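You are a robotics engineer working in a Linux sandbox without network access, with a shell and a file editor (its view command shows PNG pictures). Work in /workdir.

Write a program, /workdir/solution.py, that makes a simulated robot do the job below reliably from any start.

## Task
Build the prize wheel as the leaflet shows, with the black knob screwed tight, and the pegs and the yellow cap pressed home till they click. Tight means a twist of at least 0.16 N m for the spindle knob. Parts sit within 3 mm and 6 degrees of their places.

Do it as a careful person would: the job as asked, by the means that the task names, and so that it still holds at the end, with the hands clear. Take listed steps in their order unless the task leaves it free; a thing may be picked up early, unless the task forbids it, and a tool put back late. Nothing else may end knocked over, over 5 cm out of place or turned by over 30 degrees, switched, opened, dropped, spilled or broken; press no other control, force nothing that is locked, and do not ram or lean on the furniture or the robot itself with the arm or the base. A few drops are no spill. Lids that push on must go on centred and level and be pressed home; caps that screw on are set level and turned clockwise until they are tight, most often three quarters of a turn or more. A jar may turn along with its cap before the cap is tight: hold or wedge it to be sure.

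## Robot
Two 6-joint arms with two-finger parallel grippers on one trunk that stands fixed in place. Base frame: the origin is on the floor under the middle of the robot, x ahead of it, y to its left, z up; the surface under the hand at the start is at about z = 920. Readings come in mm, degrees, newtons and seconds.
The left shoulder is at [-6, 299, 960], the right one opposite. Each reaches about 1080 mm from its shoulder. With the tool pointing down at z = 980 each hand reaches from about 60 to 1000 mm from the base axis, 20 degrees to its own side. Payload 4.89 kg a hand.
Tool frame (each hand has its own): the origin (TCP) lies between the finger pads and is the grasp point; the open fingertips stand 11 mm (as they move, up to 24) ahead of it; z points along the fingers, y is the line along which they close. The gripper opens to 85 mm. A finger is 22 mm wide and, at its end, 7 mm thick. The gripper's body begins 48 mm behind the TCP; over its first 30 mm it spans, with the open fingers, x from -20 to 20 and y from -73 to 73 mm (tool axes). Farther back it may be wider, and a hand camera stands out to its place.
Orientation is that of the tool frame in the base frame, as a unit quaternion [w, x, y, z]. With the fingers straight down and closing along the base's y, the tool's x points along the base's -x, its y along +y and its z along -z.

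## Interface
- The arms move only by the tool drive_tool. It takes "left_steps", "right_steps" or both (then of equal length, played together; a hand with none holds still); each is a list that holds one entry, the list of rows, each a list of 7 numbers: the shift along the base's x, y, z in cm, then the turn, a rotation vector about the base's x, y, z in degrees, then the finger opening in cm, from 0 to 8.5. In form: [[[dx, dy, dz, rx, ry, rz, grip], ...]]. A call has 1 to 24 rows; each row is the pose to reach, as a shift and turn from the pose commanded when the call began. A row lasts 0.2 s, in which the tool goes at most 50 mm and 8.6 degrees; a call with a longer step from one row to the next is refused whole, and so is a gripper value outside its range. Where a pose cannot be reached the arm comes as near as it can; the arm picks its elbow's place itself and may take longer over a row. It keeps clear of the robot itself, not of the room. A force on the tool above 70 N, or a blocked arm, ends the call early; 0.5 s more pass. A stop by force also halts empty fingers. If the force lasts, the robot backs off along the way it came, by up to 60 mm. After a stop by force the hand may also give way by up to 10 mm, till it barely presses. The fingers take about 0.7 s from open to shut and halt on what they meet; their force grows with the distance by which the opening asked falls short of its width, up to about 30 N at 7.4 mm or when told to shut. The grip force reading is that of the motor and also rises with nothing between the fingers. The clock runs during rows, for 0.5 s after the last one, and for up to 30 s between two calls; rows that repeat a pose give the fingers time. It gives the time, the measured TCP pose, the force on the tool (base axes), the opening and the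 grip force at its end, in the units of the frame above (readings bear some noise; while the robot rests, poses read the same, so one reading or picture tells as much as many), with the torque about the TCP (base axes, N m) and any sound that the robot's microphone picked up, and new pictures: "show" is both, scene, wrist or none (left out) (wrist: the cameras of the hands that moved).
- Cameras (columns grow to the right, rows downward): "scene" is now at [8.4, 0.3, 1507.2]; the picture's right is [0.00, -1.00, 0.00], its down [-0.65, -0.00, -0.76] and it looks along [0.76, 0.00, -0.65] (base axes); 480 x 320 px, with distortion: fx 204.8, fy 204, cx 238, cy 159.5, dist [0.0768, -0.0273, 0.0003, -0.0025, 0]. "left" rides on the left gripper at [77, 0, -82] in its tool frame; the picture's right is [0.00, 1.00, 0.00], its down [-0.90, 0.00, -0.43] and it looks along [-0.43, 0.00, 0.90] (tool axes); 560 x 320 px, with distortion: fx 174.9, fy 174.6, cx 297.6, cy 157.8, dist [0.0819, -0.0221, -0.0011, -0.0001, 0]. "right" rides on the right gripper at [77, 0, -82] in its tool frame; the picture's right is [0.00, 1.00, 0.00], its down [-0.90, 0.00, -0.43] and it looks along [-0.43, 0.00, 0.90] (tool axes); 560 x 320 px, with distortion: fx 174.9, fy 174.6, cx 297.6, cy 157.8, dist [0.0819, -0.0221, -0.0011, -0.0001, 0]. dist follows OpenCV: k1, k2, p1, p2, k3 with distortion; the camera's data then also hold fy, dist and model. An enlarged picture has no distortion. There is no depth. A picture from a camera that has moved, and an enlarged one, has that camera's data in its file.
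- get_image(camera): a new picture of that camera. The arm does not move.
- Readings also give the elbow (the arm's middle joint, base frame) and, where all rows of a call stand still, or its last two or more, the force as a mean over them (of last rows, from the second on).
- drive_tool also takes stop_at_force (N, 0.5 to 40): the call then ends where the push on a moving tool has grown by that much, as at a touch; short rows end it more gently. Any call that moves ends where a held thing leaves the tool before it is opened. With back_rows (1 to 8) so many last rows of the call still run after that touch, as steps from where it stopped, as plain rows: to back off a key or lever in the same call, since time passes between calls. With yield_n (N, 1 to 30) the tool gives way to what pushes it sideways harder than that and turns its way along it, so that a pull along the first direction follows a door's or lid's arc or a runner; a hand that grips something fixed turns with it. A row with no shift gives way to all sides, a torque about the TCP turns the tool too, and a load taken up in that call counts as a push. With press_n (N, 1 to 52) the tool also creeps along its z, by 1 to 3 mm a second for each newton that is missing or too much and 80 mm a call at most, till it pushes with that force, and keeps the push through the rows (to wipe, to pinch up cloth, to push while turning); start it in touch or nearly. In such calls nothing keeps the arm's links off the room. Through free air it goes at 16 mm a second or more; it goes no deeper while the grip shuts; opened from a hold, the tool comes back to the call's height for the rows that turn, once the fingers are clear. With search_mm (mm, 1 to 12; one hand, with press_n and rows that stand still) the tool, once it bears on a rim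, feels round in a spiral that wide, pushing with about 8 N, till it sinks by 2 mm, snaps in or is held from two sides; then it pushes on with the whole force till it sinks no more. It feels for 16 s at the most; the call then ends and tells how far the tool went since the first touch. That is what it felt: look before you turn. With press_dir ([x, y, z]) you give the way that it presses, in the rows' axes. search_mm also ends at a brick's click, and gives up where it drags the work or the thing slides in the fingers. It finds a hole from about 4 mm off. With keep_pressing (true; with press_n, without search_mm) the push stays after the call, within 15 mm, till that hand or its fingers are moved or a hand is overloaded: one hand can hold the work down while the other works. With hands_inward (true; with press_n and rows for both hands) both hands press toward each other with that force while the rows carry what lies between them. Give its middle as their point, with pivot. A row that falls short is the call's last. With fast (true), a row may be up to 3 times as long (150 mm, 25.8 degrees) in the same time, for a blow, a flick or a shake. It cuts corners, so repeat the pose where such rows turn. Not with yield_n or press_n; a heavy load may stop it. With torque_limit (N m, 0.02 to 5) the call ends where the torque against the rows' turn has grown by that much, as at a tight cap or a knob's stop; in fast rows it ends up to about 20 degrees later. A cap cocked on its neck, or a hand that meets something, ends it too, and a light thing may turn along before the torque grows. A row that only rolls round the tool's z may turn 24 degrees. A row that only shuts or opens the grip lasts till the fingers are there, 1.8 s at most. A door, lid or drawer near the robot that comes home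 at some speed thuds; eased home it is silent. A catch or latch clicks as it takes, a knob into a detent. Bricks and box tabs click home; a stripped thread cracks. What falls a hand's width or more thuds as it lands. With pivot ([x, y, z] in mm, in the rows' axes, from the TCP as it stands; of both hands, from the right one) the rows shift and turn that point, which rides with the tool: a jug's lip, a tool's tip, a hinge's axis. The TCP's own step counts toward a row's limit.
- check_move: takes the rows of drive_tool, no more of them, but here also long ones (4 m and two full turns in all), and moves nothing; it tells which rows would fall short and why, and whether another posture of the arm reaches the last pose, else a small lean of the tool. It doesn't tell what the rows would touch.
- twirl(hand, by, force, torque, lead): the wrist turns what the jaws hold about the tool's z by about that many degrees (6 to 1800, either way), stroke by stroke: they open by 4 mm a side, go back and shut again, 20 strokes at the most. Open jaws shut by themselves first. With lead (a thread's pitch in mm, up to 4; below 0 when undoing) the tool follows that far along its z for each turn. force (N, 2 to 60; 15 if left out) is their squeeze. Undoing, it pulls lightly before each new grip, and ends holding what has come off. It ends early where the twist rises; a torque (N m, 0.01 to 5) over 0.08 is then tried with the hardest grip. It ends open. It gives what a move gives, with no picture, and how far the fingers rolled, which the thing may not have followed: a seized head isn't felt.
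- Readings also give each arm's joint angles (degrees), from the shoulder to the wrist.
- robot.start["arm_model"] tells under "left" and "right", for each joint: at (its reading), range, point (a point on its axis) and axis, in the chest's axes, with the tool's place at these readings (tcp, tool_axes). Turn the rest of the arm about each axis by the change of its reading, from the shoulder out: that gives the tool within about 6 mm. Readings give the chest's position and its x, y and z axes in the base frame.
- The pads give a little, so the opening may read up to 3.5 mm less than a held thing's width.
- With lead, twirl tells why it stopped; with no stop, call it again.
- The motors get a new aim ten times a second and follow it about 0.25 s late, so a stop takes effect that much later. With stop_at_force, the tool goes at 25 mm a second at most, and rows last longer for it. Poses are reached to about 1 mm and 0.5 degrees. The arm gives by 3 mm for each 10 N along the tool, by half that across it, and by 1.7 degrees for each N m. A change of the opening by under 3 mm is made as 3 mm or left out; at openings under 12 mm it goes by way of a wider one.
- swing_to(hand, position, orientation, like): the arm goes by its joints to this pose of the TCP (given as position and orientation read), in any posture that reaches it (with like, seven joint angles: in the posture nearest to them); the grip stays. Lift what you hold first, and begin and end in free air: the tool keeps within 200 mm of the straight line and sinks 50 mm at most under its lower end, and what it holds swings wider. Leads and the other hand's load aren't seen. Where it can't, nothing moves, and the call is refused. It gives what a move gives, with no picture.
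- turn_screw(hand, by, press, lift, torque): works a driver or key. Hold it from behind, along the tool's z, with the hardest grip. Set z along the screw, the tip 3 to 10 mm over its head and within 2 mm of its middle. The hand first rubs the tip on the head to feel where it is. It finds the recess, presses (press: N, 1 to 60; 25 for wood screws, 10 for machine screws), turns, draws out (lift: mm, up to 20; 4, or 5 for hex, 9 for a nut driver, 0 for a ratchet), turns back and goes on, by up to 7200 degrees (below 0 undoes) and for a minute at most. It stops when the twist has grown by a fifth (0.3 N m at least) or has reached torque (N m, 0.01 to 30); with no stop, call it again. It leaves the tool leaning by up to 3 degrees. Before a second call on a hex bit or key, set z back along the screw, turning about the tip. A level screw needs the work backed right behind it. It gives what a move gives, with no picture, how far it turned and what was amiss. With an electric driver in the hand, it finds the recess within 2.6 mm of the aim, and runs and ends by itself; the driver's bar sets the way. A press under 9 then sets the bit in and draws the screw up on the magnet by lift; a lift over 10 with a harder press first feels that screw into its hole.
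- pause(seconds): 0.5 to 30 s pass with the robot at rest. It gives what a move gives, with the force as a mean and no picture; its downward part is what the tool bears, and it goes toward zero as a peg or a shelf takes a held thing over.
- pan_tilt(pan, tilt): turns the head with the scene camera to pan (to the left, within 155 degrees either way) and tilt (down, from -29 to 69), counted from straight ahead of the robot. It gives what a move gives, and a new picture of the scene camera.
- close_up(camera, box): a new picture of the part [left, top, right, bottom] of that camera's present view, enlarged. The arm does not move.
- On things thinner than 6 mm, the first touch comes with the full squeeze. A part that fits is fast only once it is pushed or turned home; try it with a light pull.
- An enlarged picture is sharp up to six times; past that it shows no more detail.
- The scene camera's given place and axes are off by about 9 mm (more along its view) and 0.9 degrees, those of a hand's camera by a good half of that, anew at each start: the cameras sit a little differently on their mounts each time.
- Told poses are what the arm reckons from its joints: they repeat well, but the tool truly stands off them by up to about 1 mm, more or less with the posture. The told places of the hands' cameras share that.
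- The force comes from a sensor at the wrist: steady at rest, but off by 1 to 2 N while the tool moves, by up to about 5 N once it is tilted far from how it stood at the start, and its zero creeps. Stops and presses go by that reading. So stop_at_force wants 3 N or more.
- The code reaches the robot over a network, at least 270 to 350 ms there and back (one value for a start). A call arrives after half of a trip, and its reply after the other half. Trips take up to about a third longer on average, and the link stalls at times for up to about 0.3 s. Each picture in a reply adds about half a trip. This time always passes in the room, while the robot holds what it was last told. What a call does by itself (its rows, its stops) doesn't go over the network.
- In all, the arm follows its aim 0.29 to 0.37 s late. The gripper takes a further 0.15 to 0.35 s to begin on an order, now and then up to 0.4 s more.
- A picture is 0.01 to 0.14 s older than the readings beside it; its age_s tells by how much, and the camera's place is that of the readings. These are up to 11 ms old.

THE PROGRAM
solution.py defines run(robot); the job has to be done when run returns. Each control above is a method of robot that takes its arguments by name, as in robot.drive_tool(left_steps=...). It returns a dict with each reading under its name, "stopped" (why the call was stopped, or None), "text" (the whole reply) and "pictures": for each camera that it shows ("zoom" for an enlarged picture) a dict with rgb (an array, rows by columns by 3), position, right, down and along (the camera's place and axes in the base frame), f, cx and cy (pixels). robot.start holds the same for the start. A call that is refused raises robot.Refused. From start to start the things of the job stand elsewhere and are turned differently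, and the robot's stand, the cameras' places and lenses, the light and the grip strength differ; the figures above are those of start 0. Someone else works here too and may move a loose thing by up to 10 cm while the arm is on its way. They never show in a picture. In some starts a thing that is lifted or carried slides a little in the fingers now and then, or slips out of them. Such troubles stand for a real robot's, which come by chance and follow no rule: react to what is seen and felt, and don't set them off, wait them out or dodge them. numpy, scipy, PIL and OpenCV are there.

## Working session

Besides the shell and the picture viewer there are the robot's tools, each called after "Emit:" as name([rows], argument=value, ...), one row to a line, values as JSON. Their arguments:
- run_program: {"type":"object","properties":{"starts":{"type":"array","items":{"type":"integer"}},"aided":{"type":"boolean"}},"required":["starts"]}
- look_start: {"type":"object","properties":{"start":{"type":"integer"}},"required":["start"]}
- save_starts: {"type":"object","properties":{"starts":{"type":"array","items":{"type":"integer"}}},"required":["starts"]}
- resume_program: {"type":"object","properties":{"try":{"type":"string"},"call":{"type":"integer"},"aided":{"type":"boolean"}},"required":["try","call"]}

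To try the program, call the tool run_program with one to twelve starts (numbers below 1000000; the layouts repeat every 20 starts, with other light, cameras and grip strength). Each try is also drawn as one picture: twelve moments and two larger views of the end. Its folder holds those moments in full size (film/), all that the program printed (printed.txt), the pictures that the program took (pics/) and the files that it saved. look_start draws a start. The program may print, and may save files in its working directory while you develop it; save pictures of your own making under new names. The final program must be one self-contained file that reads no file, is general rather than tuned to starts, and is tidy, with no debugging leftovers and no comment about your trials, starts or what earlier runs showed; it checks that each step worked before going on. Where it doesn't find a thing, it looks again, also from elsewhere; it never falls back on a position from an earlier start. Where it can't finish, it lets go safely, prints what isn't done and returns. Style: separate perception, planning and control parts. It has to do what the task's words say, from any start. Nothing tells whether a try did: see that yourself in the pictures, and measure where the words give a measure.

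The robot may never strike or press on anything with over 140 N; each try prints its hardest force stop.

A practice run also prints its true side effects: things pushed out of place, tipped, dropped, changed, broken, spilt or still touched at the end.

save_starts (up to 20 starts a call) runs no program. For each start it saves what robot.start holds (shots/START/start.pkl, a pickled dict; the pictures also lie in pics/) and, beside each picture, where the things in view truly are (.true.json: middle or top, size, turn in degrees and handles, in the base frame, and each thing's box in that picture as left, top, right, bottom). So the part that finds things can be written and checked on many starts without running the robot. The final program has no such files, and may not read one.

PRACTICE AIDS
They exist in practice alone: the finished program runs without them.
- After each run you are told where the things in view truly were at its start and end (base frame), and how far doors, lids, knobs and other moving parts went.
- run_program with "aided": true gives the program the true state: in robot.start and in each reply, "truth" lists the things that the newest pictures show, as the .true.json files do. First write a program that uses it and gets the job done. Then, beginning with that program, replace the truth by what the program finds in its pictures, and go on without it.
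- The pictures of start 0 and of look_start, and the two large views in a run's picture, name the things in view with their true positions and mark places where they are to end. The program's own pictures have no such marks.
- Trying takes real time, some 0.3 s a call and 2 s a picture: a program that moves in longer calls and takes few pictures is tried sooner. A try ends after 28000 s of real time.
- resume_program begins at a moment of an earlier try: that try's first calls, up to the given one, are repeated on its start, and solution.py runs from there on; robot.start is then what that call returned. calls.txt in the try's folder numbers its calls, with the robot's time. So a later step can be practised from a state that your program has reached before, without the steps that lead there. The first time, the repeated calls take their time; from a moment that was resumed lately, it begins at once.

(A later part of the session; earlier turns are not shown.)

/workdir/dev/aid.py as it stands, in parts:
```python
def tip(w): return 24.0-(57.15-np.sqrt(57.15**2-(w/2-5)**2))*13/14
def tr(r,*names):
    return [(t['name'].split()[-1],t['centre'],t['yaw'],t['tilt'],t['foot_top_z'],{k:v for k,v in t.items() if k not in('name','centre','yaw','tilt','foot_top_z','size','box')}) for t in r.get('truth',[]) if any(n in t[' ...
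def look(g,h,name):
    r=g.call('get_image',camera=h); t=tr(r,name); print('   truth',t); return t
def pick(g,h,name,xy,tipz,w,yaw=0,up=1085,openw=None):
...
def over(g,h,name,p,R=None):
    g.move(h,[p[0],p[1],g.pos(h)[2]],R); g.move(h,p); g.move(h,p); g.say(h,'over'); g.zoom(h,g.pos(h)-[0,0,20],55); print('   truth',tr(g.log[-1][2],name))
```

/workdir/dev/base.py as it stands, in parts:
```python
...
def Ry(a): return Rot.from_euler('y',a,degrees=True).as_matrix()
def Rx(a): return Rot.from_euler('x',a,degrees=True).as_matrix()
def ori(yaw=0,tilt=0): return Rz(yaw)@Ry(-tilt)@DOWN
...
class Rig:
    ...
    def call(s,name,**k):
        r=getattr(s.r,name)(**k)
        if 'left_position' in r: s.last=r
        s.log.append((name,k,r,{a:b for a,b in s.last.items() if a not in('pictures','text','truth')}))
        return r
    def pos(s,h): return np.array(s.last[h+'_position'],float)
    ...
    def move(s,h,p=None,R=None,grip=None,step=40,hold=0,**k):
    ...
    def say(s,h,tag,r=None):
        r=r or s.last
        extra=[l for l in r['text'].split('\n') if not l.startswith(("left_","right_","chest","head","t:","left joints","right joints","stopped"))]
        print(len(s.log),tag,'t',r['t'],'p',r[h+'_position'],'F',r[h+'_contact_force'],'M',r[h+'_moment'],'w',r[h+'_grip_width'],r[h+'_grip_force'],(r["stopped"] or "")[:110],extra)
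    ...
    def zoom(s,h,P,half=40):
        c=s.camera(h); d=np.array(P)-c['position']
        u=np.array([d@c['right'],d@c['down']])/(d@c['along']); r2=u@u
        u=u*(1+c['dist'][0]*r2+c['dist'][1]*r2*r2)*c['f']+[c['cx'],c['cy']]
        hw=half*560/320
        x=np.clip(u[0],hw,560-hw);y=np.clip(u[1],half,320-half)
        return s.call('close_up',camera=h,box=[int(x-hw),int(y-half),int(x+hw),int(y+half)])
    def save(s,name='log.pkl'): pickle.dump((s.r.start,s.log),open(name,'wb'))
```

View /workdir/a.png

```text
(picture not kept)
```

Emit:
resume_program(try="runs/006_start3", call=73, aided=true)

```text
start 3: the program ran to its end; ended at 297 s after 9 calls; force stops 0; side effects: none; picture: runs/007_start3/film.png
truly, at the start (base frame, mm): brass bearing middle [778.0, 272.0, 950.0], turned -90.0 degrees; painted wheel middle [608.0, 307.0, 954.0], turned -90.0 degrees; hub plate middle [778.0, 352.0, 952.0], turned -90.0 degrees; pointer post middle [758.0, -58.0, 980.0], turned -90.0 degrees; pointer arrow middle [754.0, -138.0, 953.0], turned -90.0 degrees; wheel peg middle [543.0, -58.0, 956.0], turned -90.0 degrees; wheel peg middle [543.0, -108.0, 956.0], turned -90.0 degrees; wheel peg middle [543.0, -158.0, 956.0], turned -90.0 degrees; wheel peg middle [598.0, -58.0, 956.0], turned -90.0 degrees; wheel peg middle [598.0, -108.0, 956.0], turned -90.0 degrees; wheel peg middle [598.0, -158.0, 956.0], turned -90.0 degrees; spindle knob middle [673.0, -63.0, 951.0], turned -90.0 degrees; pointer cap middle [673.0, -143.0, 948.0], turned -90.0 degrees; wheel plinth middle [622.0, 102.0, 980.0], turned -90.0 degrees; prize wheel board middle [668.0, 102.0, 939.0], turned -90.0 degrees; measuring cup middle [639.0, 530.0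, 950.0], turned 110.0 degrees
truly, at the end (base frame, mm): brass bearing middle [593.0, 102.0, 962.0], turned -90.0 degrees; painted wheel middle [593.0, 102.0, 986.0], turned -90.0 degrees; hub plate middle [593.0, 102.0, 1004.0], turned -90.0 degrees; pointer post middle [758.0, -58.0, 980.0], turned -90.0 degrees; pointer arrow middle [754.0, -138.0, 953.0], turned -90.0 degrees; wheel peg middle [543.0, -58.0, 956.0], turned -90.0 degrees; wheel peg middle [543.0, -108.0, 956.0], turned -90.0 degrees; wheel peg middle [543.0, -158.0, 956.0], turned -90.0 degrees; wheel peg middle [598.0, -58.0, 956.0], turned -90.0 degrees; wheel peg middle [598.0, -108.0, 956.0], turned -90.0 degrees; wheel peg middle [598.0, -158.0, 956.0], turned -90.0 degrees; spindle knob middle [593.0, 102.0, 1021.0], turned -86.0 degrees; pointer cap middle [673.0, -143.0, 948.0], turned -90.0 degrees; wheel plinth middle [622.0, 102.0, 980.0], turned -90.0 degrees; prize wheel board middle [668.0, 102.0, 939.0], turned -90.0 degrees; prize wheel leaflet middle [946.0, 53.0, 1053.0], turned -90.0 degrees
72.0], {}), ('wheel', [593.0, 102.0, 986.0], -90.0, 0, [972.0, 1000.0], {}), ('plate', [593.0, 102.0, 1004.0], -90.0, 0, [1000.0, 1008.0], {}), ('post', [758.0, -58.0, 980.0], -90.0, 0, [940.0, 1020.0], {}), ('arrow', [754.0, -138.0, 953.0], -90.0, 0, [948.0, 958.0], {}), ('peg', [543.0, -58.0, 956.0], -90.0, 0, [940.0, 972.0], {}), ('peg', [543.0, -108.0, 956.0], -90.0, 0, [940.0, 972.0], {}), ('peg', [543.0, -158.0, 956.0], -90.0, 0, [940.0, 972.0], {}), ('peg', [598.0, -58.0, 956.0], -90.0, 0, [940.0, 972.0], {}), ('peg', [598.0, -108.0, 956.0], -90.0, 0, [940.0, 972.0], {}), ('peg', [598.0, -158.0, 956.0], -90.0, 0, [940.0, 972.0], {}), ('knob', [593.0, 102.0, 1023.0], -90.0, 0, [1012.0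, 1035.0], {}), ('cap', [673.0, -143.0, 948.0], -90.0, 0, [940.0, 957.0], {}), ('plinth', [622.0, 102.0, 980.0], -90.0, 0, [940.0, 1021.0], {}), ('board', [668.0, 102.0, 939.0], -90.0, 0, [920.0, 958.0], {}), ('leaflet', [946.0, 53.0, 1053.0], -90.0, 0, [920.0, 1185.0], {})]
5 twirl t 293.1 p [592.6, 102.3, 1039.5] F [0.4, 0.8, 0.4] M [-0.12, 0.05, -0.02] w 48.0 0.2 the twist at the wrist rose to the torque asked for ['fingers rolled: 677.0', 'strokes: 7']
: [34.6, 34.8, 0.0, 59.4, 94.5, 91.5, 31.0]
right_elbow: [255.8, -277.0, 1309.0]
chest position: [0.1, 0.0, 960.0]
chest axes: [[1.0, 0.0, 0.0], [0.0, 1.0, 0.0], [0.0, 0.0, 1.0]]
head pan, tilt: [7.7, 40.3]
fingers rolled: 677.0
strokes: 7
stopped: the twist at the wrist rose to the torque asked for
   truth [('bearing', [593.0, 102.0, 962.0], -90.0, 0, [952.0, 972.0], {}), ('wheel', [593.0, 102.0, 986.0], -90.0, 0, [972.0, 1000.0], {}), ('plate', [593.0, 102.0, 1004.0], -90.0, 0, [1000.0, 1008.0], {}), ('post', [758.0, -58.0, 980.0], -90.0, 0, [940.0, 1020.0], {}), ('arrow', [754.0, -138.0, 953.0], -90.0, 0, [948.0, 958.0], {}), ('peg', [543.0, -58.0, 956.0], -90.0, 0, [940.0, 972.0], {}), ('peg', [543.0, -108.0, 956.0], -90.0, 0, [940.0, 972.0], {}), ('peg', [543.0, -158.0, 956.0], -90.0, 0, [940.0, 972.0], {}), ('peg', [598.0, -58.0, 956.0], -90.0, 0, [940.0, 972.0], {}), ('peg', [598.0, -108.0, 956.0], -90.0, 0, [940.0, 972.0], {}), ('peg', [598.0, -158.0, 956.0], -90.0, 0, [940.0, 972.0], {}), ('knob', [593.0, 102.0, 1021.0], -86.0, 0, [1009.0, 1032.0], {}), ('cap', [673.0, -143.0, 948.0], -90.0, 0, [940.0, 957.0], {}), ('plinth', [622.0, 102.0, 980.0], -90.0, 0, [940.0, 1021.0], {}), ('board', [668.0, 102.0, 939.0], -90.0, 0, [920.0, 958.0], {}), ('leaflet', [946.0, 53.0, 1053.0], -90.0, 0, [920.0, 1185.0], {})]
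```

```bash
ls /workdir/runs
```

```text
002_start1
003_start3
004_start3
005_start3
006_start3
007_start3
```

```bash
cd /workdir; cut -c1-260 runs/007_start3/printed.txt | grep -v truth; cat runs/007_start3/calls.txt | tail -12
```

```text
1 twirl t 172.2 p [593.2, 101.7, 1044.3] F [-0.3, 0.0, 0.1] M [0.01, -0.07, 0.01] w 48.0 0.0  ['fingers rolled: 720.0', 'strokes: 6']
ght_grip_width: 48.0
right_grip_force: 0.0
right_joint angles: [34.0, 34.5, 0.0, 59.0, 94.0, 90.0, 34.2]
right_elbow: [255.8, -279.0, 1309.9]
chest position: [0.1, 0.0, 960.0]
chest axes: [[1.0, 0.0, 0.0], [0.0, 1.0, 0.0], [0.0, 0.0, 1.0]]
head pan, tilt: [7.7, 40.3]
fingers rolled: 720.0
strokes: 6
3 twirl t 227.4 p [593.2, 102.2, 1041.9] F [-0.2, -0.2, -0.2] M [0.02, -0.06, -0.01] w 48.0 0.0  ['fingers rolled: 720.0', 'strokes: 6']
ght_grip_width: 48.0
right_grip_force: 0.0
right_joint angles: [34.3, 34.4, 0.0, 59.7, 94.9, 90.8, 34.8]
right_elbow: [255.0, -279.0, 1310.2]
chest position: [0.1, 0.0, 960.0]
chest axes: [[1.0, 0.0, 0.0], [0.0, 1.0, 0.0], [0.0, 0.0, 1.0]]
head pan, tilt: [7.7, 40.3]
fingers rolled: 720.0
strokes: 6
5 twirl t 293.1 p [592.6, 102.3, 1039.5] F [0.4, 0.8, 0.4] M [-0.12, 0.05, -0.02] w 48.0 0.2 the twist at the wrist rose to the torque asked for ['fingers rolled: 677.0', 'strokes: 7']
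: [34.6, 34.8, 0.0, 59.4, 94.5, 91.5, 31.0]
right_elbow: [255.8, -277.0, 1309.0]
chest position: [0.1, 0.0, 960.0]
chest axes: [[1.0, 0.0, 0.0], [0.0, 1.0, 0.0], [0.0, 0.0, 1.0]]
head pan, tilt: [7.7, 40.3]
fingers rolled: 677.0
strokes: 7
stopped: the twist at the wrist rose to the torque asked for
71 115.8 s drive_tool
72 116.2 s close_up
73 117.9 s drive_tool
74 172.2 s twirl
75 172.5 s get_image
76 227.4 s twirl
77 227.8 s get_image
78 293.1 s twirl
79 293.6 s get_image
80 295.5 s drive_tool
81 296.8 s drive_tool
82 297.1 s close_up
```

```bash
cd /workdir; cat > dev/e4.py <<'E'
def roll(g,h,deg,dz=0,**k):
    n=int(np.ceil(abs(deg)/23))
    rows=[[0,0,dz/10*i/n,0,0,deg*i/n,g.grip[h]/10] for i in range(1,n+1)]
    return g.call('drive_tool',**{h+'_steps':[rows]},**k)
def run(robot):
    g=Rig(robot); h='right'; g.grip[h]=0
    W=np.array([608,307.]); S=W+[-15,-205]
    j=lambda: g.last[h+'_joint angles'][6]
    print(j())
    r=roll(g,h,-120,-.4,torque_limit=.12); g.say(h,'roll'); print(j())
    for i in range(9):
        g.move(h,grip=42); 
        roll(g,h,300 ); g.say(h,'back'); print(j())
        g.move(h,grip=0); g.say(h,'shut')
        r=roll(g,h,-300,-1.05,torque_limit=.12); g.say(h,'roll'); print(j())
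        if r['stopped']: break
    look(g,h,'knob')
    g.call('pause',seconds=.5); g.say(h,'pause')
    g.move(h,grip=42); roll(g,h,-(j()-30)*np.sign(1)); print(j())
    r=g.call('twirl',hand=h,by=90,force=30,torque=0.28,lead=1.25); g.say(h,'twirl')
    look(g,h,'knob')
    g.move(h,grip=50); g.move(h,[*S,1090]); g.move(h,R=ori(0)); g.zoom(h,[*S,982],100); print(tr(g.log[-1][2],'painted'))
    for k,(a,xy) in enumerate([(-90,W+[-65,-365]),(210,W+[-10,-365])]):
        name='peg'
        pick(g,h,name,xy,954,13,up=1080,openw=35)
        off=954+tip(13)-940
        H=S+68*np.array([np.cos(np.radians(a)),np.sin(np.radians(a))])
        over(g,h,name,[*H,986+off])
        g.move(h,[*H,970+off],stop_at_force=5); g.say(h,'insert'); look(g,h,name)
        if k==0:
            for n in (10,20,30,40):
                r=g.move(h,hold=4,press_n=n); g.say(h,'press%d'%n); print(tr(g.call('get_image',camera=h),'peg','painted')[:2])
        else:
            r=g.move(h,hold=2,press_n=35,search_mm=3); g.say(h,'search');look(g,h,name)
        g.move(h,grip=30); g.move(h,[*H,1080]); look(g,h,name)
    g.save()
E
cat dev/base.py dev/aid.py dev/e4.py > solution.py
```

```text
(no output)
```

Emit:
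resume_program(try="runs/006_start3", call=73, aided=true)

```text
start 3: the program ran to its end; ended at 313 s after 87 calls; force stops 0; side effects: none; picture: runs/008_start3/film.png
truly, at the start (base frame, mm): brass bearing middle [778.0, 272.0, 950.0], turned -90.0 degrees; painted wheel middle [608.0, 307.0, 954.0], turned -90.0 degrees; hub plate middle [778.0, 352.0, 952.0], turned -90.0 degrees; pointer post middle [758.0, -58.0, 980.0], turned -90.0 degrees; pointer arrow middle [754.0, -138.0, 953.0], turned -90.0 degrees; wheel peg middle [543.0, -58.0, 956.0], turned -90.0 degrees; wheel peg middle [543.0, -108.0, 956.0], turned -90.0 degrees; wheel peg middle [543.0, -158.0, 956.0], turned -90.0 degrees; wheel peg middle [598.0, -58.0, 956.0], turned -90.0 degrees; wheel peg middle [598.0, -108.0, 956.0], turned -90.0 degrees; wheel peg middle [598.0, -158.0, 956.0], turned -90.0 degrees; spindle knob middle [673.0, -63.0, 951.0], turned -90.0 degrees; pointer cap middle [673.0, -143.0, 948.0], turned -90.0 degrees; wheel plinth middle [622.0, 102.0, 980.0], turned -90.0 degrees; prize wheel board middle [668.0, 102.0, 939.0], turned -90.0 degrees; measuring cup middle [639.0, 530.0, 950.0], turned 110.0 degrees
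truly, at the end (base frame, mm): painted wheel middle [593.0, 102.0, 986.0], turned -86.0 degrees; hub plate middle [593.0, 102.0, 1004.0], turned -86.0 degrees; pointer post middle [758.0, -58.0, 980.0], turned -90.0 degrees; pointer arrow middle [754.0, -138.0, 953.0], turned -90.0 degrees; wheel peg middle [599.0, 34.0, 989.0], turned -88.0 degrees; wheel peg middle [543.0, -108.0, 956.0], turned -90.0 degrees; wheel peg middle [543.0, -158.0, 956.0], turned -90.0 degrees; wheel peg middle [520.0, 17.0, 947.0], turned 163.0 degrees; wheel peg middle [598.0, -108.0, 956.0], turned -90.0 degrees; wheel peg middle [598.0, -158.0, 956.0], turned -90.0 degrees; spindle knob middle [593.0, 102.0, 1021.0], turned -85.0 degrees; pointer cap middle [673.0, -143.0, 948.0], turned -90.0 degrees; wheel plinth middle [622.0, 102.0, 980.0], turned -90.0 degrees; prize wheel board middle [668.0, 102.0, 939.0], turned -90.0 degrees; measuring cup middle [639.0, 530.0, 950.0], turned 110.0 degrees; prize wheel leaflet middle [946.0, 53.0, 1053.0], turned -90.0 degrees
75 up t 283.2 p [598.0, -57.3, 1079.4] F [-0.2, 0.4, -0.4] M [-0.07, -0.05, -0.03] w 12.8 29.9  []
   truth [('peg', [596.0, 34.0, 989.0], -90.0, 0, [973.0, 1005.0], {}), ('peg', [543.0, -108.0, 956.0], -90.0, 0, [940.0, 972.0], {}), ('peg', [543.0, -158.0, 956.0], -90.0, 0, [940.0, 972.0], {}), ('peg', [599.0, -57.0, 1058.0], -90.0, 0, [1042.0, 1073.0], {}), ('peg', [598.0, -108.0, 956.0], -90.0, 0, [940.0, 972.0], {}), ('peg', [598.0, -158.0, 956.0], -90.0, 0, [940.0, 972.0], {})]
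79 over t 288.2 p [534.4, 67.8, 1023.9] F [0.0, 0.8, 0.2] M [-0.14, -0.05, 0.01] w 12.8 29.8  []
   truth [('peg', [596.0, 34.0, 989.0], -90.0, 0, [973.0, 1005.0], {}), ('peg', [543.0, -108.0, 956.0], -90.0, 0, [940.0, 972.0], {}), ('peg', [543.0, -158.0, 956.0], -90.0, 0, [940.0, 972.0], {}), ('peg', [535.0, 68.0, 1002.0], -90.0, 0, [986.0, 1018.0], {}), ('peg', [598.0, -108.0, 956.0], -90.0, 0, [940.0, 972.0], {}), ('peg', [598.0, -158.0, 956.0], -90.0, 0, [940.0, 972.0], {})]
81 insert t 290.1 p [533.1, 67.6, 1018.0] F [-0.3, 1.0, 1.2] M [-0.08, -0.09, 0.0] w 12.8 29.9 stopped in row 1 (right hand): the force on the tool changed by as much as was asked; the commanded pose now l []
   truth [('peg', [595.0, 34.0, 989.0], -90.0, 1, [973.0, 1005.0], {}), ('peg', [543.0, -108.0, 956.0], -90.0, 0, [940.0, 972.0], {}), ('peg', [543.0, -158.0, 956.0], -90.0, 0, [940.0, 972.0], {}), ('peg', [534.0, 68.0, 996.0], -90.0, 0, [980.0, 1012.0], {}), ('peg', [598.0, -108.0, 956.0], -90.0, 0, [940.0, 972.0], {}), ('peg', [598.0, -158.0, 956.0], -90.0, 0, [940.0, 972.0], {})]
83 search t 308.2 p [536.8, 67.8, 1017.8] F [-3.0, 0.4, 8.3] M [-0.11, 0.05, -0.03] w 12.8 29.8  ['the right tool went since the first touch: [2.9, -0.6, 0.1]']
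   truth [('peg', [598.0, 34.0, 988.0], -88.0, 2, [972.0, 1004.0], {}), ('peg', [543.0, -108.0, 956.0], -90.0, 0, [940.0, 972.0], {}), ('peg', [543.0, -158.0, 956.0], -90.0, 0, [940.0, 972.0], {}), ('peg', [537.0, 68.0, 996.0], -91.0, 0, [980.0, 1012.0], {}), ('peg', [598.0, -108.0, 956.0], -90.0, 0, [940.0, 972.0], {}), ('peg', [598.0, -158.0, 956.0], -90.0, 0, [940.0, 972.0], {})]
   truth [('peg', [599.0, 34.0, 989.0], -88.0, 0, [973.0, 1005.0], {}), ('peg', [543.0, -108.0, 956.0], -90.0, 0, [940.0, 972.0], {}), ('peg', [543.0, -158.0, 956.0], -90.0, 0, [940.0, 972.0], {}), ('peg', [520.0, 17.0, 947.0], 163.0, 90, [938.0, 955.0], {}), ('peg', [598.0, -108.0, 956.0], -90.0, 0, [940.0, 972.0], {}), ('peg', [598.0, -158.0, 956.0], -90.0, 0, [940.0, 972.0], {})]
```

```bash
cd /workdir; sed "s/, -90.0, 0, \[940.0, 972.0\], {}//g" runs/008_start3/printed.txt | cut -c1-330
```

```text
34.1
1 roll t 120.0 p [593.3, 102.5, 1045.9] F [-0.2, 2.9, 0.6] M [0.0, -0.18, 0.03] w 32.0 29.7  []
153.9
3 back t 125.3 p [593.2, 102.0, 1046.2] F [0.5, 0.2, 0.2] M [-0.01, 0.05, 0.0] w 42.0 0.1  []
-146.2
4 shut t 127.1 p [593.2, 101.8, 1046.3] F [0.4, -0.7, 0.5] M [0.03, 0.03, 0.0] w 31.2 30.0  []
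5 roll t 131.0 p [593.2, 101.6, 1045.1] F [-0.1, -0.1, 0.7] M [0.03, -0.01, 0.02] w 31.2 30.0  []
154.0
7 back t 136.4 p [593.6, 101.7, 1044.3] F [-0.7, 0.4, 0.7] M [-0.06, -0.12, 0.0] w 42.0 0.0  []
-146.1
8 shut t 138.0 p [593.6, 101.8, 1044.7] F [-1.0, 0.6, 0.4] M [-0.01, -0.19, 0.0] w 31.2 29.6  []
9 roll t 142.5 p [593.4, 101.6, 1043.8] F [-0.4, 0.0, 1.1] M [-0.01, -0.06, 0.01] w 31.2 29.6  []
153.9
11 back t 147.9 p [592.9, 101.5, 1043.6] F [0.4, 0.2, 0.3] M [-0.03, 0.04, -0.01] w 42.0 0.1  []
-146.3
12 shut t 150.1 p [593.0, 101.6, 1043.9] F [0.5, 0.8, 0.8] M [0.01, 0.04, -0.02] w 32.0 29.3  []
13 roll t 154.7 p [593.1, 101.3, 1042.6] F [0.5, 0.8, 0.4] M [-0.07, 0.07, 0.03] w 32.0 30.2  []
153.9
15 back t 160.2 p [593.0, 101.3, 1042.7] F [-0.1, 0.0, 1.3] M [0.01, -0.04, -0.02] w 42.0 0.0  []
-146.1
16 shut t 162.6 p [593.0, 101.6, 1042.8] F [0.5, 1.7, 1.4] M [0.04, 0.05, -0.01] w 30.8 29.5  []
17 roll t 167.9 p [593.1, 101.6, 1041.8] F [0.0, 0.2, 0.8] M [-0.03, 0.02, -0.01] w 30.8 30.1  []
153.8
19 back t 173.2 p [593.0, 101.6, 1041.8] F [-0.3, 0.0, 0.3] M [0.0, -0.06, 0.0] w 42.0 0.0  []
-146.4
20 shut t 175.6 p [593.0, 101.8, 1041.9] F [-0.4, 0.2, 0.0] M [-0.02, -0.1, 0.0] w 31.2 30.0  []
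21 roll t 179.3 p [593.2, 101.6, 1040.8] F [0.1, 0.0, 1.0] M [0.02, 0.03, 0.0] w 31.2 29.6  []
153.7
23 back t 184.7 p [593.0, 101.6, 1040.9] F [-0.2, -0.2, 0.5] M [0.03, -0.04, -0.03] w 42.0 0.0  []
-146.1
24 shut t 186.8 p [593.0, 101.8, 1041.1] F [-0.2, 1.2, 1.2] M [0.04, -0.06, -0.02] w 32.0 29.6  []
25 roll t 190.6 p [593.0, 101.8, 1039.9] F [0.2, 0.0, 4.5] M [0.05, -0.05, 0.0] w 32.0 29.6  []
154.3
27 back t 196.0 p [593.0, 101.9, 1039.2] F [-0.5, 0.0, 0.8] M [-0.02, -0.1, -0.02] w 42.0 0.0  []
-146.1
28 shut t 198.4 p [593.1, 101.9, 1039.3] F [0.0, -0.2, 1.2] M [0.03, -0.03, -0.02] w 30.8 29.9  []
29 roll t 202.1 p [593.3, 101.9, 1038.6] F [0.0, 0.6, 0.2] M [-0.06, -0.02, -0.14] w 31.2 29.8 stopped in row 13 (right hand): the torque grew by the amount asked; the commanded pose is now the measured on []
82.8
   truth [('knob', [593.0, 102.0, 1021.0], -70.0, 0, [1009.0, 1032.0], {})]
31 pause t 204.0 p [593.3, 101.9, 1038.6] F [0.4, 0.4, 0.9] M [-0.05, -0.01, -0.07] w 31.2 29.8  []
133.6
34 twirl t 229.4 p [593.1, 102.2, 1038.9] F [0.0, -0.7, 0.0] M [0.11, -0.02, -0.01] w 46.4 0.1 the twist at the wrist rose to the torque asked for ['fingers rolled: 8.0', 'strokes: 2']
   truth [('knob', [593.0, 102.0, 1021.0], -85.0, 0, [1009.0, 1032.0], {})]
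[('wheel', [593.0, 102.0, 986.0], -90.0, 0, [972.0, 1000.0], {})]
   truth [('peg', [543.0, -58.0, 956.0]), ('peg', [543.0, -108.0, 956.0]), ('peg', [543.0, -158.0, 956.0]), ('peg', [598.0, -58.0, 956.0]), ('peg', [598.0, -108.0, 956.0]), ('peg', [598.0, -158.0, 956.0])]
45 down t 244.5 p [542.1, -58.1, 978.0] F [-0.4, 0.0, 0.6] M [0.0, -0.07, -0.01] w 35.6 0.2  []
46 shut t 246.2 p [542.1, -58.2, 978.0] F [-0.6, 0.1, 0.7] M [-0.02, -0.1, -0.02] w 12.8 30.0  []
47 lift t 247.6 p [542.2, -58.1, 998.0] F [-0.4, -0.3, 0.9] M [0.02, -0.08, -0.01] w 12.8 30.5  []
48 up t 249.1 p [542.7, -58.2, 1080.3] F [0.2, 0.2, -0.2] M [-0.01, 0.0, -0.02] w 12.8 29.7  []
   truth [('peg', [544.0, -58.0, 1058.0], -90.0, 0, [1043.0, 1074.0], {}), ('peg', [543.0, -108.0, 956.0]), ('peg', [543.0, -158.0, 956.0]), ('peg', [598.0, -58.0, 956.0]), ('peg', [598.0, -108.0, 956.0]), ('peg', [598.0, -158.0, 956.0])]
52 over t 253.7 p [592.8, 34.3, 1023.3] F [0.5, -0.2, 0.1] M [0.01, 0.06, 0.0] w 12.8 29.6  []
   truth [('peg', [594.0, 34.0, 1002.0], -90.0, 0, [986.0, 1017.0], {}), ('peg', [543.0, -108.0, 956.0]), ('peg', [543.0, -158.0, 956.0]), ('peg', [598.0, -58.0, 956.0]), ('peg', [598.0, -108.0, 956.0]), ('peg', [598.0, -158.0, 956.0])]
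54 insert t 255.9 p [593.3, 33.9, 1015.5] F [0.5, 0.2, 0.3] M [0.03, 0.06, -0.04] w 12.8 30.2 stopped in row 1 (right hand): the force on the tool changed by as much as was asked; the commanded pose now l []
   truth [('peg', [594.0, 34.0, 994.0], -90.0, 0, [978.0, 1010.0], {}), ('peg', [543.0, -108.0, 956.0]), ('peg', [543.0, -158.0, 956.0]), ('peg', [598.0, -58.0, 956.0]), ('peg', [598.0, -108.0, 956.0]), ('peg', [598.0, -158.0, 956.0])]
56 press10 t 258.4 p [593.7, 34.2, 1012.9] F [-0.1, -1.4, 10.4] M [0.04, 0.06, 0.01] w 12.8 29.9  []
[('wheel', [593.0, 102.0, 986.0], -89.0, 2, [969.0, 1003.0], {}), ('peg', [595.0, 34.0, 991.0], -90.0, 0, [976.0, 1007.0], {})]
58 press20 t 260.8 p [594.2, 34.1, 1008.9] F [-0.3, -1.6, 18.1] M [-0.01, 0.08, 0.02] w 12.8 30.0  ['heard: snap']
[('wheel', [593.0, 102.0, 986.0], -88.0, 2, [969.0, 1003.0], {}), ('peg', [595.0, 34.0, 987.0], -90.0, 1, [971.0, 1003.0], {})]
60 press30 t 263.3 p [594.5, 33.7, 1005.9] F [-0.6, -2.4, 26.9] M [-0.02, -0.09, 0.03] w 12.8 29.2  []
[('wheel', [593.0, 102.0, 986.0], -88.0, 2, [969.0, 1004.0], {}), ('peg', [595.0, 34.0, 987.0], -90.0, 1, [971.0, 1003.0], {})]
62 press40 t 265.7 p [594.6, 33.8, 1002.9] F [1.0, -3.4, 39.4] M [0.16, 0.07, -0.06] w 12.8 29.4  []
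[('wheel', [593.0, 102.0, 986.0], -88.0, 3, [969.0, 1004.0], {}), ('peg', [596.0, 34.0, 987.0], -90.0, 1, [971.0, 1003.0], {})]
   truth [('peg', [596.0, 34.0, 989.0], -90.0, 0, [973.0, 1005.0], {}), ('peg', [543.0, -108.0, 956.0]), ('peg', [543.0, -158.0, 956.0]), ('peg', [598.0, -58.0, 956.0]), ('peg', [598.0, -108.0, 956.0]), ('peg', [598.0, -158.0, 956.0])]
   truth [('peg', [596.0, 34.0, 989.0], -90.0, 0, [973.0, 1005.0], {}), ('peg', [543.0, -108.0, 956.0]), ('peg', [543.0, -158.0, 956.0]), ('peg', [598.0, -58.0, 956.0]), ('peg', [598.0, -108.0, 956.0]), ('peg', [598.0, -158.0, 956.0])]
72 down t 278.5 p [597.5, -58.5, 978.0] F [0.2, 0.6, 0.3] M [-0.07, -0.01, -0.01] w 34.4 0.2  []
73 shut t 280.3 p [597.5, -58.5, 978.0] F [0.0, 0.9, 0.4] M [-0.13, -0.04, -0.01] w 12.8 29.4  []
74 lift t 281.6 p [597.1, -58.5, 998.5] F [-0.2, 0.5, 0.4] M [-0.1, -0.04, -0.02] w 12.8 29.8  []
75 up t 283.2 p [598.0, -57.3, 1079.4] F [-0.2, 0.4, -0.4] M [-0.07, -0.05, -0.03] w 12.8 29.9  []
   truth [('peg', [596.0, 34.0, 989.0], -90.0, 0, [973.0, 1005.0], {}), ('peg', [543.0, -108.0, 956.0]), ('peg', [543.0, -158.0, 956.0]), ('peg', [599.0, -57.0, 1058.0], -90.0, 0, [1042.0, 1073.0], {}), ('peg', [598.0, -108.0, 956.0]), ('peg', [598.0, -158.0, 956.0])]
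79 over t 288.2 p [534.4, 67.8, 1023.9] F [0.0, 0.8, 0.2] M [-0.14, -0.05, 0.01] w 12.8 29.8  []
   truth [('peg', [596.0, 34.0, 989.0], -90.0, 0, [973.0, 1005.0], {}), ('peg', [543.0, -108.0, 956.0]), ('peg', [543.0, -158.0, 956.0]), ('peg', [535.0, 68.0, 1002.0], -90.0, 0, [986.0, 1018.0], {}), ('peg', [598.0, -108.0, 956.0]), ('peg', [598.0, -158.0, 956.0])]
81 insert t 290.1 p [533.1, 67.6, 1018.0] F [-0.3, 1.0, 1.2] M [-0.08, -0.09, 0.0] w 12.8 29.9 stopped in row 1 (right hand): the force on the tool changed by as much as was asked; the commanded pose now l []
   truth [('peg', [595.0, 34.0, 989.0], -90.0, 1, [973.0, 1005.0], {}), ('peg', [543.0, -108.0, 956.0]), ('peg', [543.0, -158.0, 956.0]), ('peg', [534.0, 68.0, 996.0], -90.0, 0, [980.0, 1012.0], {}), ('peg', [598.0, -108.0, 956.0]), ('peg', [598.0, -158.0, 956.0])]
83 search t 308.2 p [536.8, 67.8, 1017.8] F [-3.0, 0.4, 8.3] M [-0.11, 0.05, -0.03] w 12.8 29.8  ['the right tool went since the first touch: [2.9, -0.6, 0.1]']
   truth [('peg', [598.0, 34.0, 988.0], -88.0, 2, [972.0, 1004.0], {}), ('peg', [543.0, -108.0, 956.0]), ('peg', [543.0, -158.0, 956.0]), ('peg', [537.0, 68.0, 996.0], -91.0, 0, [980.0, 1012.0], {}), ('peg', [598.0, -108.0, 956.0]), ('peg', [598.0, -158.0, 956.0])]
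   truth [('peg', [599.0, 34.0, 989.0], -88.0, 0, [973.0, 1005.0], {}), ('peg', [543.0, -108.0, 956.0]), ('peg', [543.0, -158.0, 956.0]), ('peg', [520.0, 17.0, 947.0], 163.0, 90, [938.0, 955.0], {}), ('peg', [598.0, -108.0, 956.0]), ('peg', [598.0, -158.0, 956.0])]
```

```bash
cd /workdir; cat > dev/e5.py <<'E'
def run(robot):
    g=Rig(robot); h='right'
    W=np.array([708,307.]); S=W+[-15,-205]; K=S+[103,0]
    # gripper portraits: left camera looks horizontally-ish at the right hand
    g.move('right',[450,-130,1120],ori(0),grip=85)
    g.move('left',[450,130,1150],Rx(-64.5)@ori(-90))
    g.say('left','L'); g.zoom('left',[450,-130,1190],110)
    g.move('right',R=ori(90)); g.zoom('left',[450,-130,1190],110)
    g.move('right',grip=45); g.zoom('left',[450,-130,1190],110)
    g.move('right',grip=13); g.zoom('left',[450,-130,1190],110)
    g.move('left',[400,400,1200],ori(0))
    R=Ry(-20)@ori(179.9); a=R[:,2]
    g.move(h,[600,-100,1120],ori(90)); g.move(h,R=R); g.say(h,'flip'); print(g.last['right_joint angles'])
    for name,P,w,bot,seat,start,force in [('post',[*(W+[150,-365]),992],12,940,952,979,10),('arrow',[*(W+[165,-445]),963],24,948,1010,1036,10),('cap',[*(W+[65,-450]),957],18,940,1020,1036,30)]:
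        print('==',name)
        P=np.array(P,float); T=P-13*a
        g.move(h,[*T[:2],1090],R,grip=w+20); g.move(h,T+[0,0,50]); g.zoom(h,P,45); print(tr(g.log[-1][2],name))
        g.move(h,T,stop_at_force=8); g.say(h,'down'); g.move(h,grip=0); g.say(h,'shut')
        off=g.pos(h)-[*P[:2],bot]
        g.move(h,T+[0,0,25],step=10); g.move(h,[*T[:2],1090]); g.say(h,'up')
        Q=np.array([*K,start])+off
        g.move(h,[*Q[:2],1090]); g.move(h,Q); g.move(h,Q); g.say(h,'over'); g.zoom(h,Q+20*a,45); print(tr(g.log[-1][2],name),g.last['right_joint angles'])
        g.move(h,np.array([*K,seat-4])+off,stop_at_force=5); g.say(h,'insert'); look(g,h,name)
        r=g.move(h,hold=2,press_n=force,search_mm=3,press_dir=[0,0,-1]); g.say(h,'search'); look(g,h,name)
        g.move(h,grip=w+16); g.move(h,g.pos(h)+[0,0,45]); g.zoom(h,[*K,1010],45);  print(tr(g.log[-1][2],name))
    g.save()
E
cat dev/base.py dev/aid.py dev/e5.py > solution.py
```

```text
(no output)
```

Emit:
run_program(starts=[15,6], aided=true)

```text
start 15: the program ran to its end; ended at 130 s after 66 calls; force stops 0; side effects: none; picture: runs/009_start15/film.png
truly, at the start (base frame, mm): brass bearing middle [878.0, 272.0, 950.0], turned -90.0 degrees; painted wheel middle [708.0, 307.0, 954.0], turned -90.0 degrees; hub plate middle [878.0, 352.0, 952.0], turned -90.0 degrees; pointer post middle [858.0, -58.0, 980.0], turned -90.0 degrees; pointer arrow middle [854.0, -138.0, 953.0], turned -90.0 degrees; wheel peg middle [643.0, -58.0, 956.0], turned -90.0 degrees; wheel peg middle [643.0, -108.0, 956.0], turned -90.0 degrees; wheel peg middle [643.0, -158.0, 956.0], turned -90.0 degrees; wheel peg middle [698.0, -58.0, 956.0], turned -90.0 degrees; wheel peg middle [698.0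, -108.0, 956.0], turned -90.0 degrees; wheel peg middle [698.0, -158.0, 956.0], turned -90.0 degrees; spindle knob middle [773.0, -63.0, 951.0], turned -90.0 degrees; pointer cap middle [773.0, -143.0, 948.0], turned -90.0 degrees
truly, at the end (base frame, mm): brass bearing middle [878.0, 272.0, 950.0], turned -90.0 degrees; painted wheel middle [708.0, 307.0, 954.0], turned -90.0 degrees; hub plate middle [878.0, 352.0, 952.0], turned -90.0 degrees; pointer post middle [795.0, 102.0, 992.0], turned -90.0 degrees; pointer arrow middle [775.0, 103.0, 1016.0], turned -90.0 degrees; wheel peg middle [643.0, -58.0, 956.0], turned -90.0 degrees; wheel peg middle [643.0, -108.0, 956.0], turned -90.0 degrees; wheel peg middle [643.0, -158.0, 956.0], turned -90.0 degrees; wheel peg middle [698.0, -58.0, 956.0], turned -90.0 degrees; wheel peg middle [698.0, -108.0, 956.0], turned -90.0 degrees; wheel peg middle [698.0, -158.0, 956.0], turned -90.0 degrees; spindle knob middle [773.0, -63.0, 951.0], turned -90.0 degrees; pointer cap middle [794.0, 102.0, 1031.0], turned -90.0 degrees; wheel plinth middle [722.0, 102.0, 980.0], turned -90.0 degrees; prize wheel board middle [768.0, 102.0, 939.0], turned -90.0 degrees; prize wheel leaflet middle [1045.0, 102.0, 1053.0], turned -90.0 degrees
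[952.0, 1032.0], {})]
== arrow
[('arrow', [854.0, -138.0, 953.0], -90.0, 0, [948.0, 958.0], {})]
34 down t 61.9 p [868.5, -137.8, 974.9] F [-0.2, 0.8, -0.2] M [-0.1, -0.07, -0.04] w 44.2 0.1  []
35 shut t 64.2 p [868.5, -137.8, 975.0] F [-0.2, 0.7, -0.1] M [-0.09, -0.05, -0.03] w 24.0 35.0  []
37 up t 67.5 p [868.1, -138.2, 1090.4] F [-0.7, 0.6, -0.3] M [-0.06, -0.13, -0.04] w 24.0 34.7  []
40 over t 72.1 p [791.5, 102.2, 1063.0] F [-0.5, 0.8, -0.4] M [-0.1, -0.1, -0.05] w 24.0 34.2  []
[('arrow', [777.0, 102.0, 1041.0], -90.0, 0, [1036.0, 1046.0], {})] [29.5, 52.5, 0.0, 31.5, 101.4, 99.6, -152.0]
42 insert t 74.8 p [791.4, 102.0, 1039.2] F [-0.6, 0.6, 0.5] M [-0.06, -0.07, -0.02] w 24.0 34.8 stopped in row 1 (right hand): the force on the tool changed by as much as was asked; the commanded pose now l []
   truth [('arrow', [777.0, 102.0, 1017.0], -90.0, 0, [1012.0, 1022.0], {})]
44 search t 92.9 p [792.5, 103.2, 1039.4] F [-5.2, -0.7, 7.5] M [-0.09, 0.01, 0.01] w 24.0 35.0  ['the right tool went since the first touch: [1.7, 1.2, 0.3]']
   truth [('arrow', [778.0, 103.0, 1017.0], -90.0, 0, [1012.0, 1022.0], {})]
[('arrow', [775.0, 102.0, 1015.0], -90.0, 7, [1007.0, 1024.0], {})]
== cap
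[('cap', [773.0, -143.0, 948.0], -90.0, 0, [940.0, 957.0], {})]
52 down t 104.8 p [769.1, -143.0, 970.0] F [-0.7, 1.2, -0.2] M [-0.16, -0.15, -0.08] w 37.1 0.1  []
53 shut t 106.7 p [769.1, -142.8, 969.0] F [-0.6, 0.9, 0.2] M [-0.11, -0.11, -0.05] w 17.9 34.6  []
55 up t 109.8 p [768.5, -142.9, 1090.0] F [-0.7, 0.6, -1.2] M [-0.07, -0.18, -0.04] w 17.9 34.7  []
58 over t 114.5 p [792.1, 102.1, 1064.9] F [-0.3, 0.6, -0.7] M [-0.08, -0.09, -0.04] w 17.9 34.8  []
[('cap', [796.0, 102.0, 1045.0], -90.0, 0, [1036.0, 1053.0], {})] [29.6, 52.3, 0.0, 31.6, 101.8, 100.1, -152.0]
60 insert t 116.5 p [791.9, 102.2, 1060.9] F [-0.4, 0.5, 0.0] M [-0.07, -0.13, -0.04] w 17.9 34.6 stopped in row 1 (right hand): the force on the tool changed by as much as was asked; the commanded pose now l []
   truth [('cap', [796.0, 102.0, 1041.0], -90.0, 0, [1032.0, 1049.0], {})]
62 search t 125.9 p [789.1, 101.9, 1048.3] F [-1.4, 0.5, 3.1] M [-0.19, -0.04, -0.08] w 17.9 34.8 stopped in row 3 (right hand): it sank and bears again, or is held from two sides; the commanded pose is now t ['the right tool went since the first touch: [-3.0, 0.0, -12.5]', 'heard: snap']
   truth [('cap', [794.0, 102.0, 1031.0], -90.0, 1, [1022.0, 1039.0], {})]
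[('cap', [794.0, 102.0, 1031.0], -90.0, 1, [1022.0, 1039.0], {})]

start 6: the program ran to its end; ended at 135 s after 66 calls; force stops 0; side effects: none; picture: runs/009_start6/film.png
truly, at the start (base frame, mm): brass bearing middle [878.0, 272.0, 950.0], turned -90.0 degrees; painted wheel middle [708.0, 307.0, 954.0], turned -90.0 degrees; hub plate middle [878.0, 352.0, 952.0], turned -90.0 degrees; pointer post middle [858.0, -58.0, 980.0], turned -90.0 degrees; pointer arrow middle [854.0, -138.0, 953.0], turned -90.0 degrees; wheel peg middle [643.0, -58.0, 956.0], turned -90.0 degrees; wheel peg middle [643.0, -108.0, 956.0], turned -90.0 degrees; wheel peg middle [643.0, -158.0, 956.0], turned -90.0 degrees; wheel peg middle [698.0, -58.0, 956.0], turned -90.0 degrees; wheel peg middle [698.0, -108.0, 956.0], turned -90.0 degrees; wheel peg middle [698.0, -158.0, 956.0], turned -90.0 degrees; spindle knob middle [773.0, -63.0, 951.0], turned -90.0 degrees; pointer cap middle [773.0, -143.0, 948.0], turned -90.0 degrees; wheel plinth middle [722.0, 102.0, 980.0], turned -90.0 degrees
truly, at the end (base frame, mm): brass bearing middle [878.0, 272.0, 950.0], turned -90.0 degrees; painted wheel middle [708.0, 307.0, 954.0], turned -90.0 degrees; hub plate middle [878.0, 352.0, 952.0], turned -90.0 degrees; pointer post middle [795.0, 101.0, 992.0], turned -90.0 degrees; pointer arrow middle [775.0, 102.0, 1016.0], turned -90.0 degrees; wheel peg middle [643.0, -58.0, 956.0], turned -90.0 degrees; wheel peg middle [643.0, -108.0, 956.0], turned -90.0 degrees; wheel peg middle [643.0, -158.0, 956.0], turned -90.0 degrees; wheel peg middle [698.0, -58.0, 956.0], turned -90.0 degrees; wheel peg middle [698.0, -108.0, 956.0], turned -90.0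 degrees; wheel peg middle [698.0, -158.0, 956.0], turned -90.0 degrees; spindle knob middle [773.0, -63.0, 951.0], turned -90.0 degrees; pointer cap middle [794.0, 101.0, 1031.0], turned -90.0 degrees; wheel plinth middle [722.0, 101.0, 980.0], turned -90.0 degrees; prize wheel board middle [768.0, 102.0, 939.0], turned -90.0 degrees; prize wheel leaflet middle [1045.0, 102.0, 1053.0], turned -90.0 degrees
0, 992.0], -90.0, 0, [952.0, 1032.0], {})]
== arrow
[('arrow', [854.0, -138.0, 953.0], -90.0, 0, [948.0, 958.0], {})]
34 down t 71.4 p [869.2, -137.8, 975.4] F [-0.2, -0.2, 0.5] M [0.07, -0.04, 0.04] w 44.0 0.0  []
35 shut t 73.1 p [869.1, -137.8, 975.5] F [-0.3, -0.2, 0.8] M [0.06, -0.07, 0.03] w 24.0 33.8  []
37 up t 76.1 p [868.5, -137.9, 1089.1] F [-0.1, 0.0, 0.0] M [0.02, -0.07, 0.0] w 24.0 33.5  []
40 over t 80.5 p [792.1, 101.6, 1064.1] F [-0.2, -0.2, 0.4] M [0.05, -0.04, 0.02] w 24.0 34.0  []
[('arrow', [777.0, 102.0, 1041.0], -90.0, 0, [1036.0, 1046.0], {})] [29.6, 52.1, 0.0, 32.1, 102.2, 99.9, -151.8]
42 insert t 83.2 p [791.7, 102.1, 1039.8] F [-0.8, -0.4, 1.8] M [0.03, -0.09, 0.03] w 24.0 33.8 stopped in row 1 (right hand): the force on the tool changed by as much as was asked; the commanded pose now l []
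   truth [('arrow', [777.0, 102.0, 1017.0], -90.0, 0, [1012.0, 1022.0], {})]
44 search t 101.1 p [793.4, 102.6, 1039.9] F [-4.7, -1.6, 8.9] M [-0.06, -0.03, 0.03] w 24.0 33.9  ['the right tool went since the first touch: [2.1, 0.9, 0.3]']
   truth [('arrow', [778.0, 103.0, 1017.0], -91.0, 0, [1012.0, 1022.0], {})]
[('arrow', [775.0, 101.0, 1015.0], -90.0, 7, [1007.0, 1024.0], {})]
== cap
[('cap', [773.0, -143.0, 948.0], -90.0, 0, [940.0, 957.0], {})]
52 down t 112.0 p [768.1, -142.8, 968.7] F [-0.6, 0.0, 1.1] M [0.04, -0.08, 0.03] w 37.2 0.0  []
53 shut t 113.5 p [768.1, -142.8, 968.8] F [-0.7, -0.3, 1.0] M [0.08, -0.11, 0.05] w 18.0 34.1  []
55 up t 116.4 p [768.3, -143.2, 1090.3] F [0.0, -0.2, 0.3] M [0.05, -0.04, 0.0] w 18.0 33.2  []
58 over t 121.0 p [791.3, 102.3, 1065.1] F [-0.3, -1.0, 0.8] M [0.16, -0.05, 0.07] w 18.0 33.5  []
[('cap', [796.0, 102.0, 1045.0], -90.0, 0, [1036.0, 1053.0], {})] [29.6, 52.1, 0.0, 32.0, 102.0, 99.8, -152.0]
60 insert t 122.8 p [791.4, 103.1, 1060.8] F [-0.3, -0.2, 1.5] M [0.05, -0.09, 0.03] w 18.0 34.2 stopped in row 1 (right hand): the force on the tool changed by as much as was asked; the commanded pose now l []
   truth [('cap', [796.0, 103.0, 1041.0], -90.0, 0, [1032.0, 1049.0], {})]
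62 search t 130.9 p [791.5, 99.4, 1050.8] F [-1.7, 0.4, 1.3] M [0.06, -0.03, 0.03] w 18.0 34.2 stopped in row 3 (right hand): it sank and bears again, or is held from two sides; the commanded pose is now t ['the right tool went since the first touch: [0.3, -3.4, -10.0]', 'heard: snap']
   truth [('cap', [796.0, 100.0, 1031.0], -90.0, 1, [1022.0, 1040.0], {})]
[('cap', [794.0, 101.0, 1031.0], -90.0, 1, [1022.0, 1039.0], {})]
```

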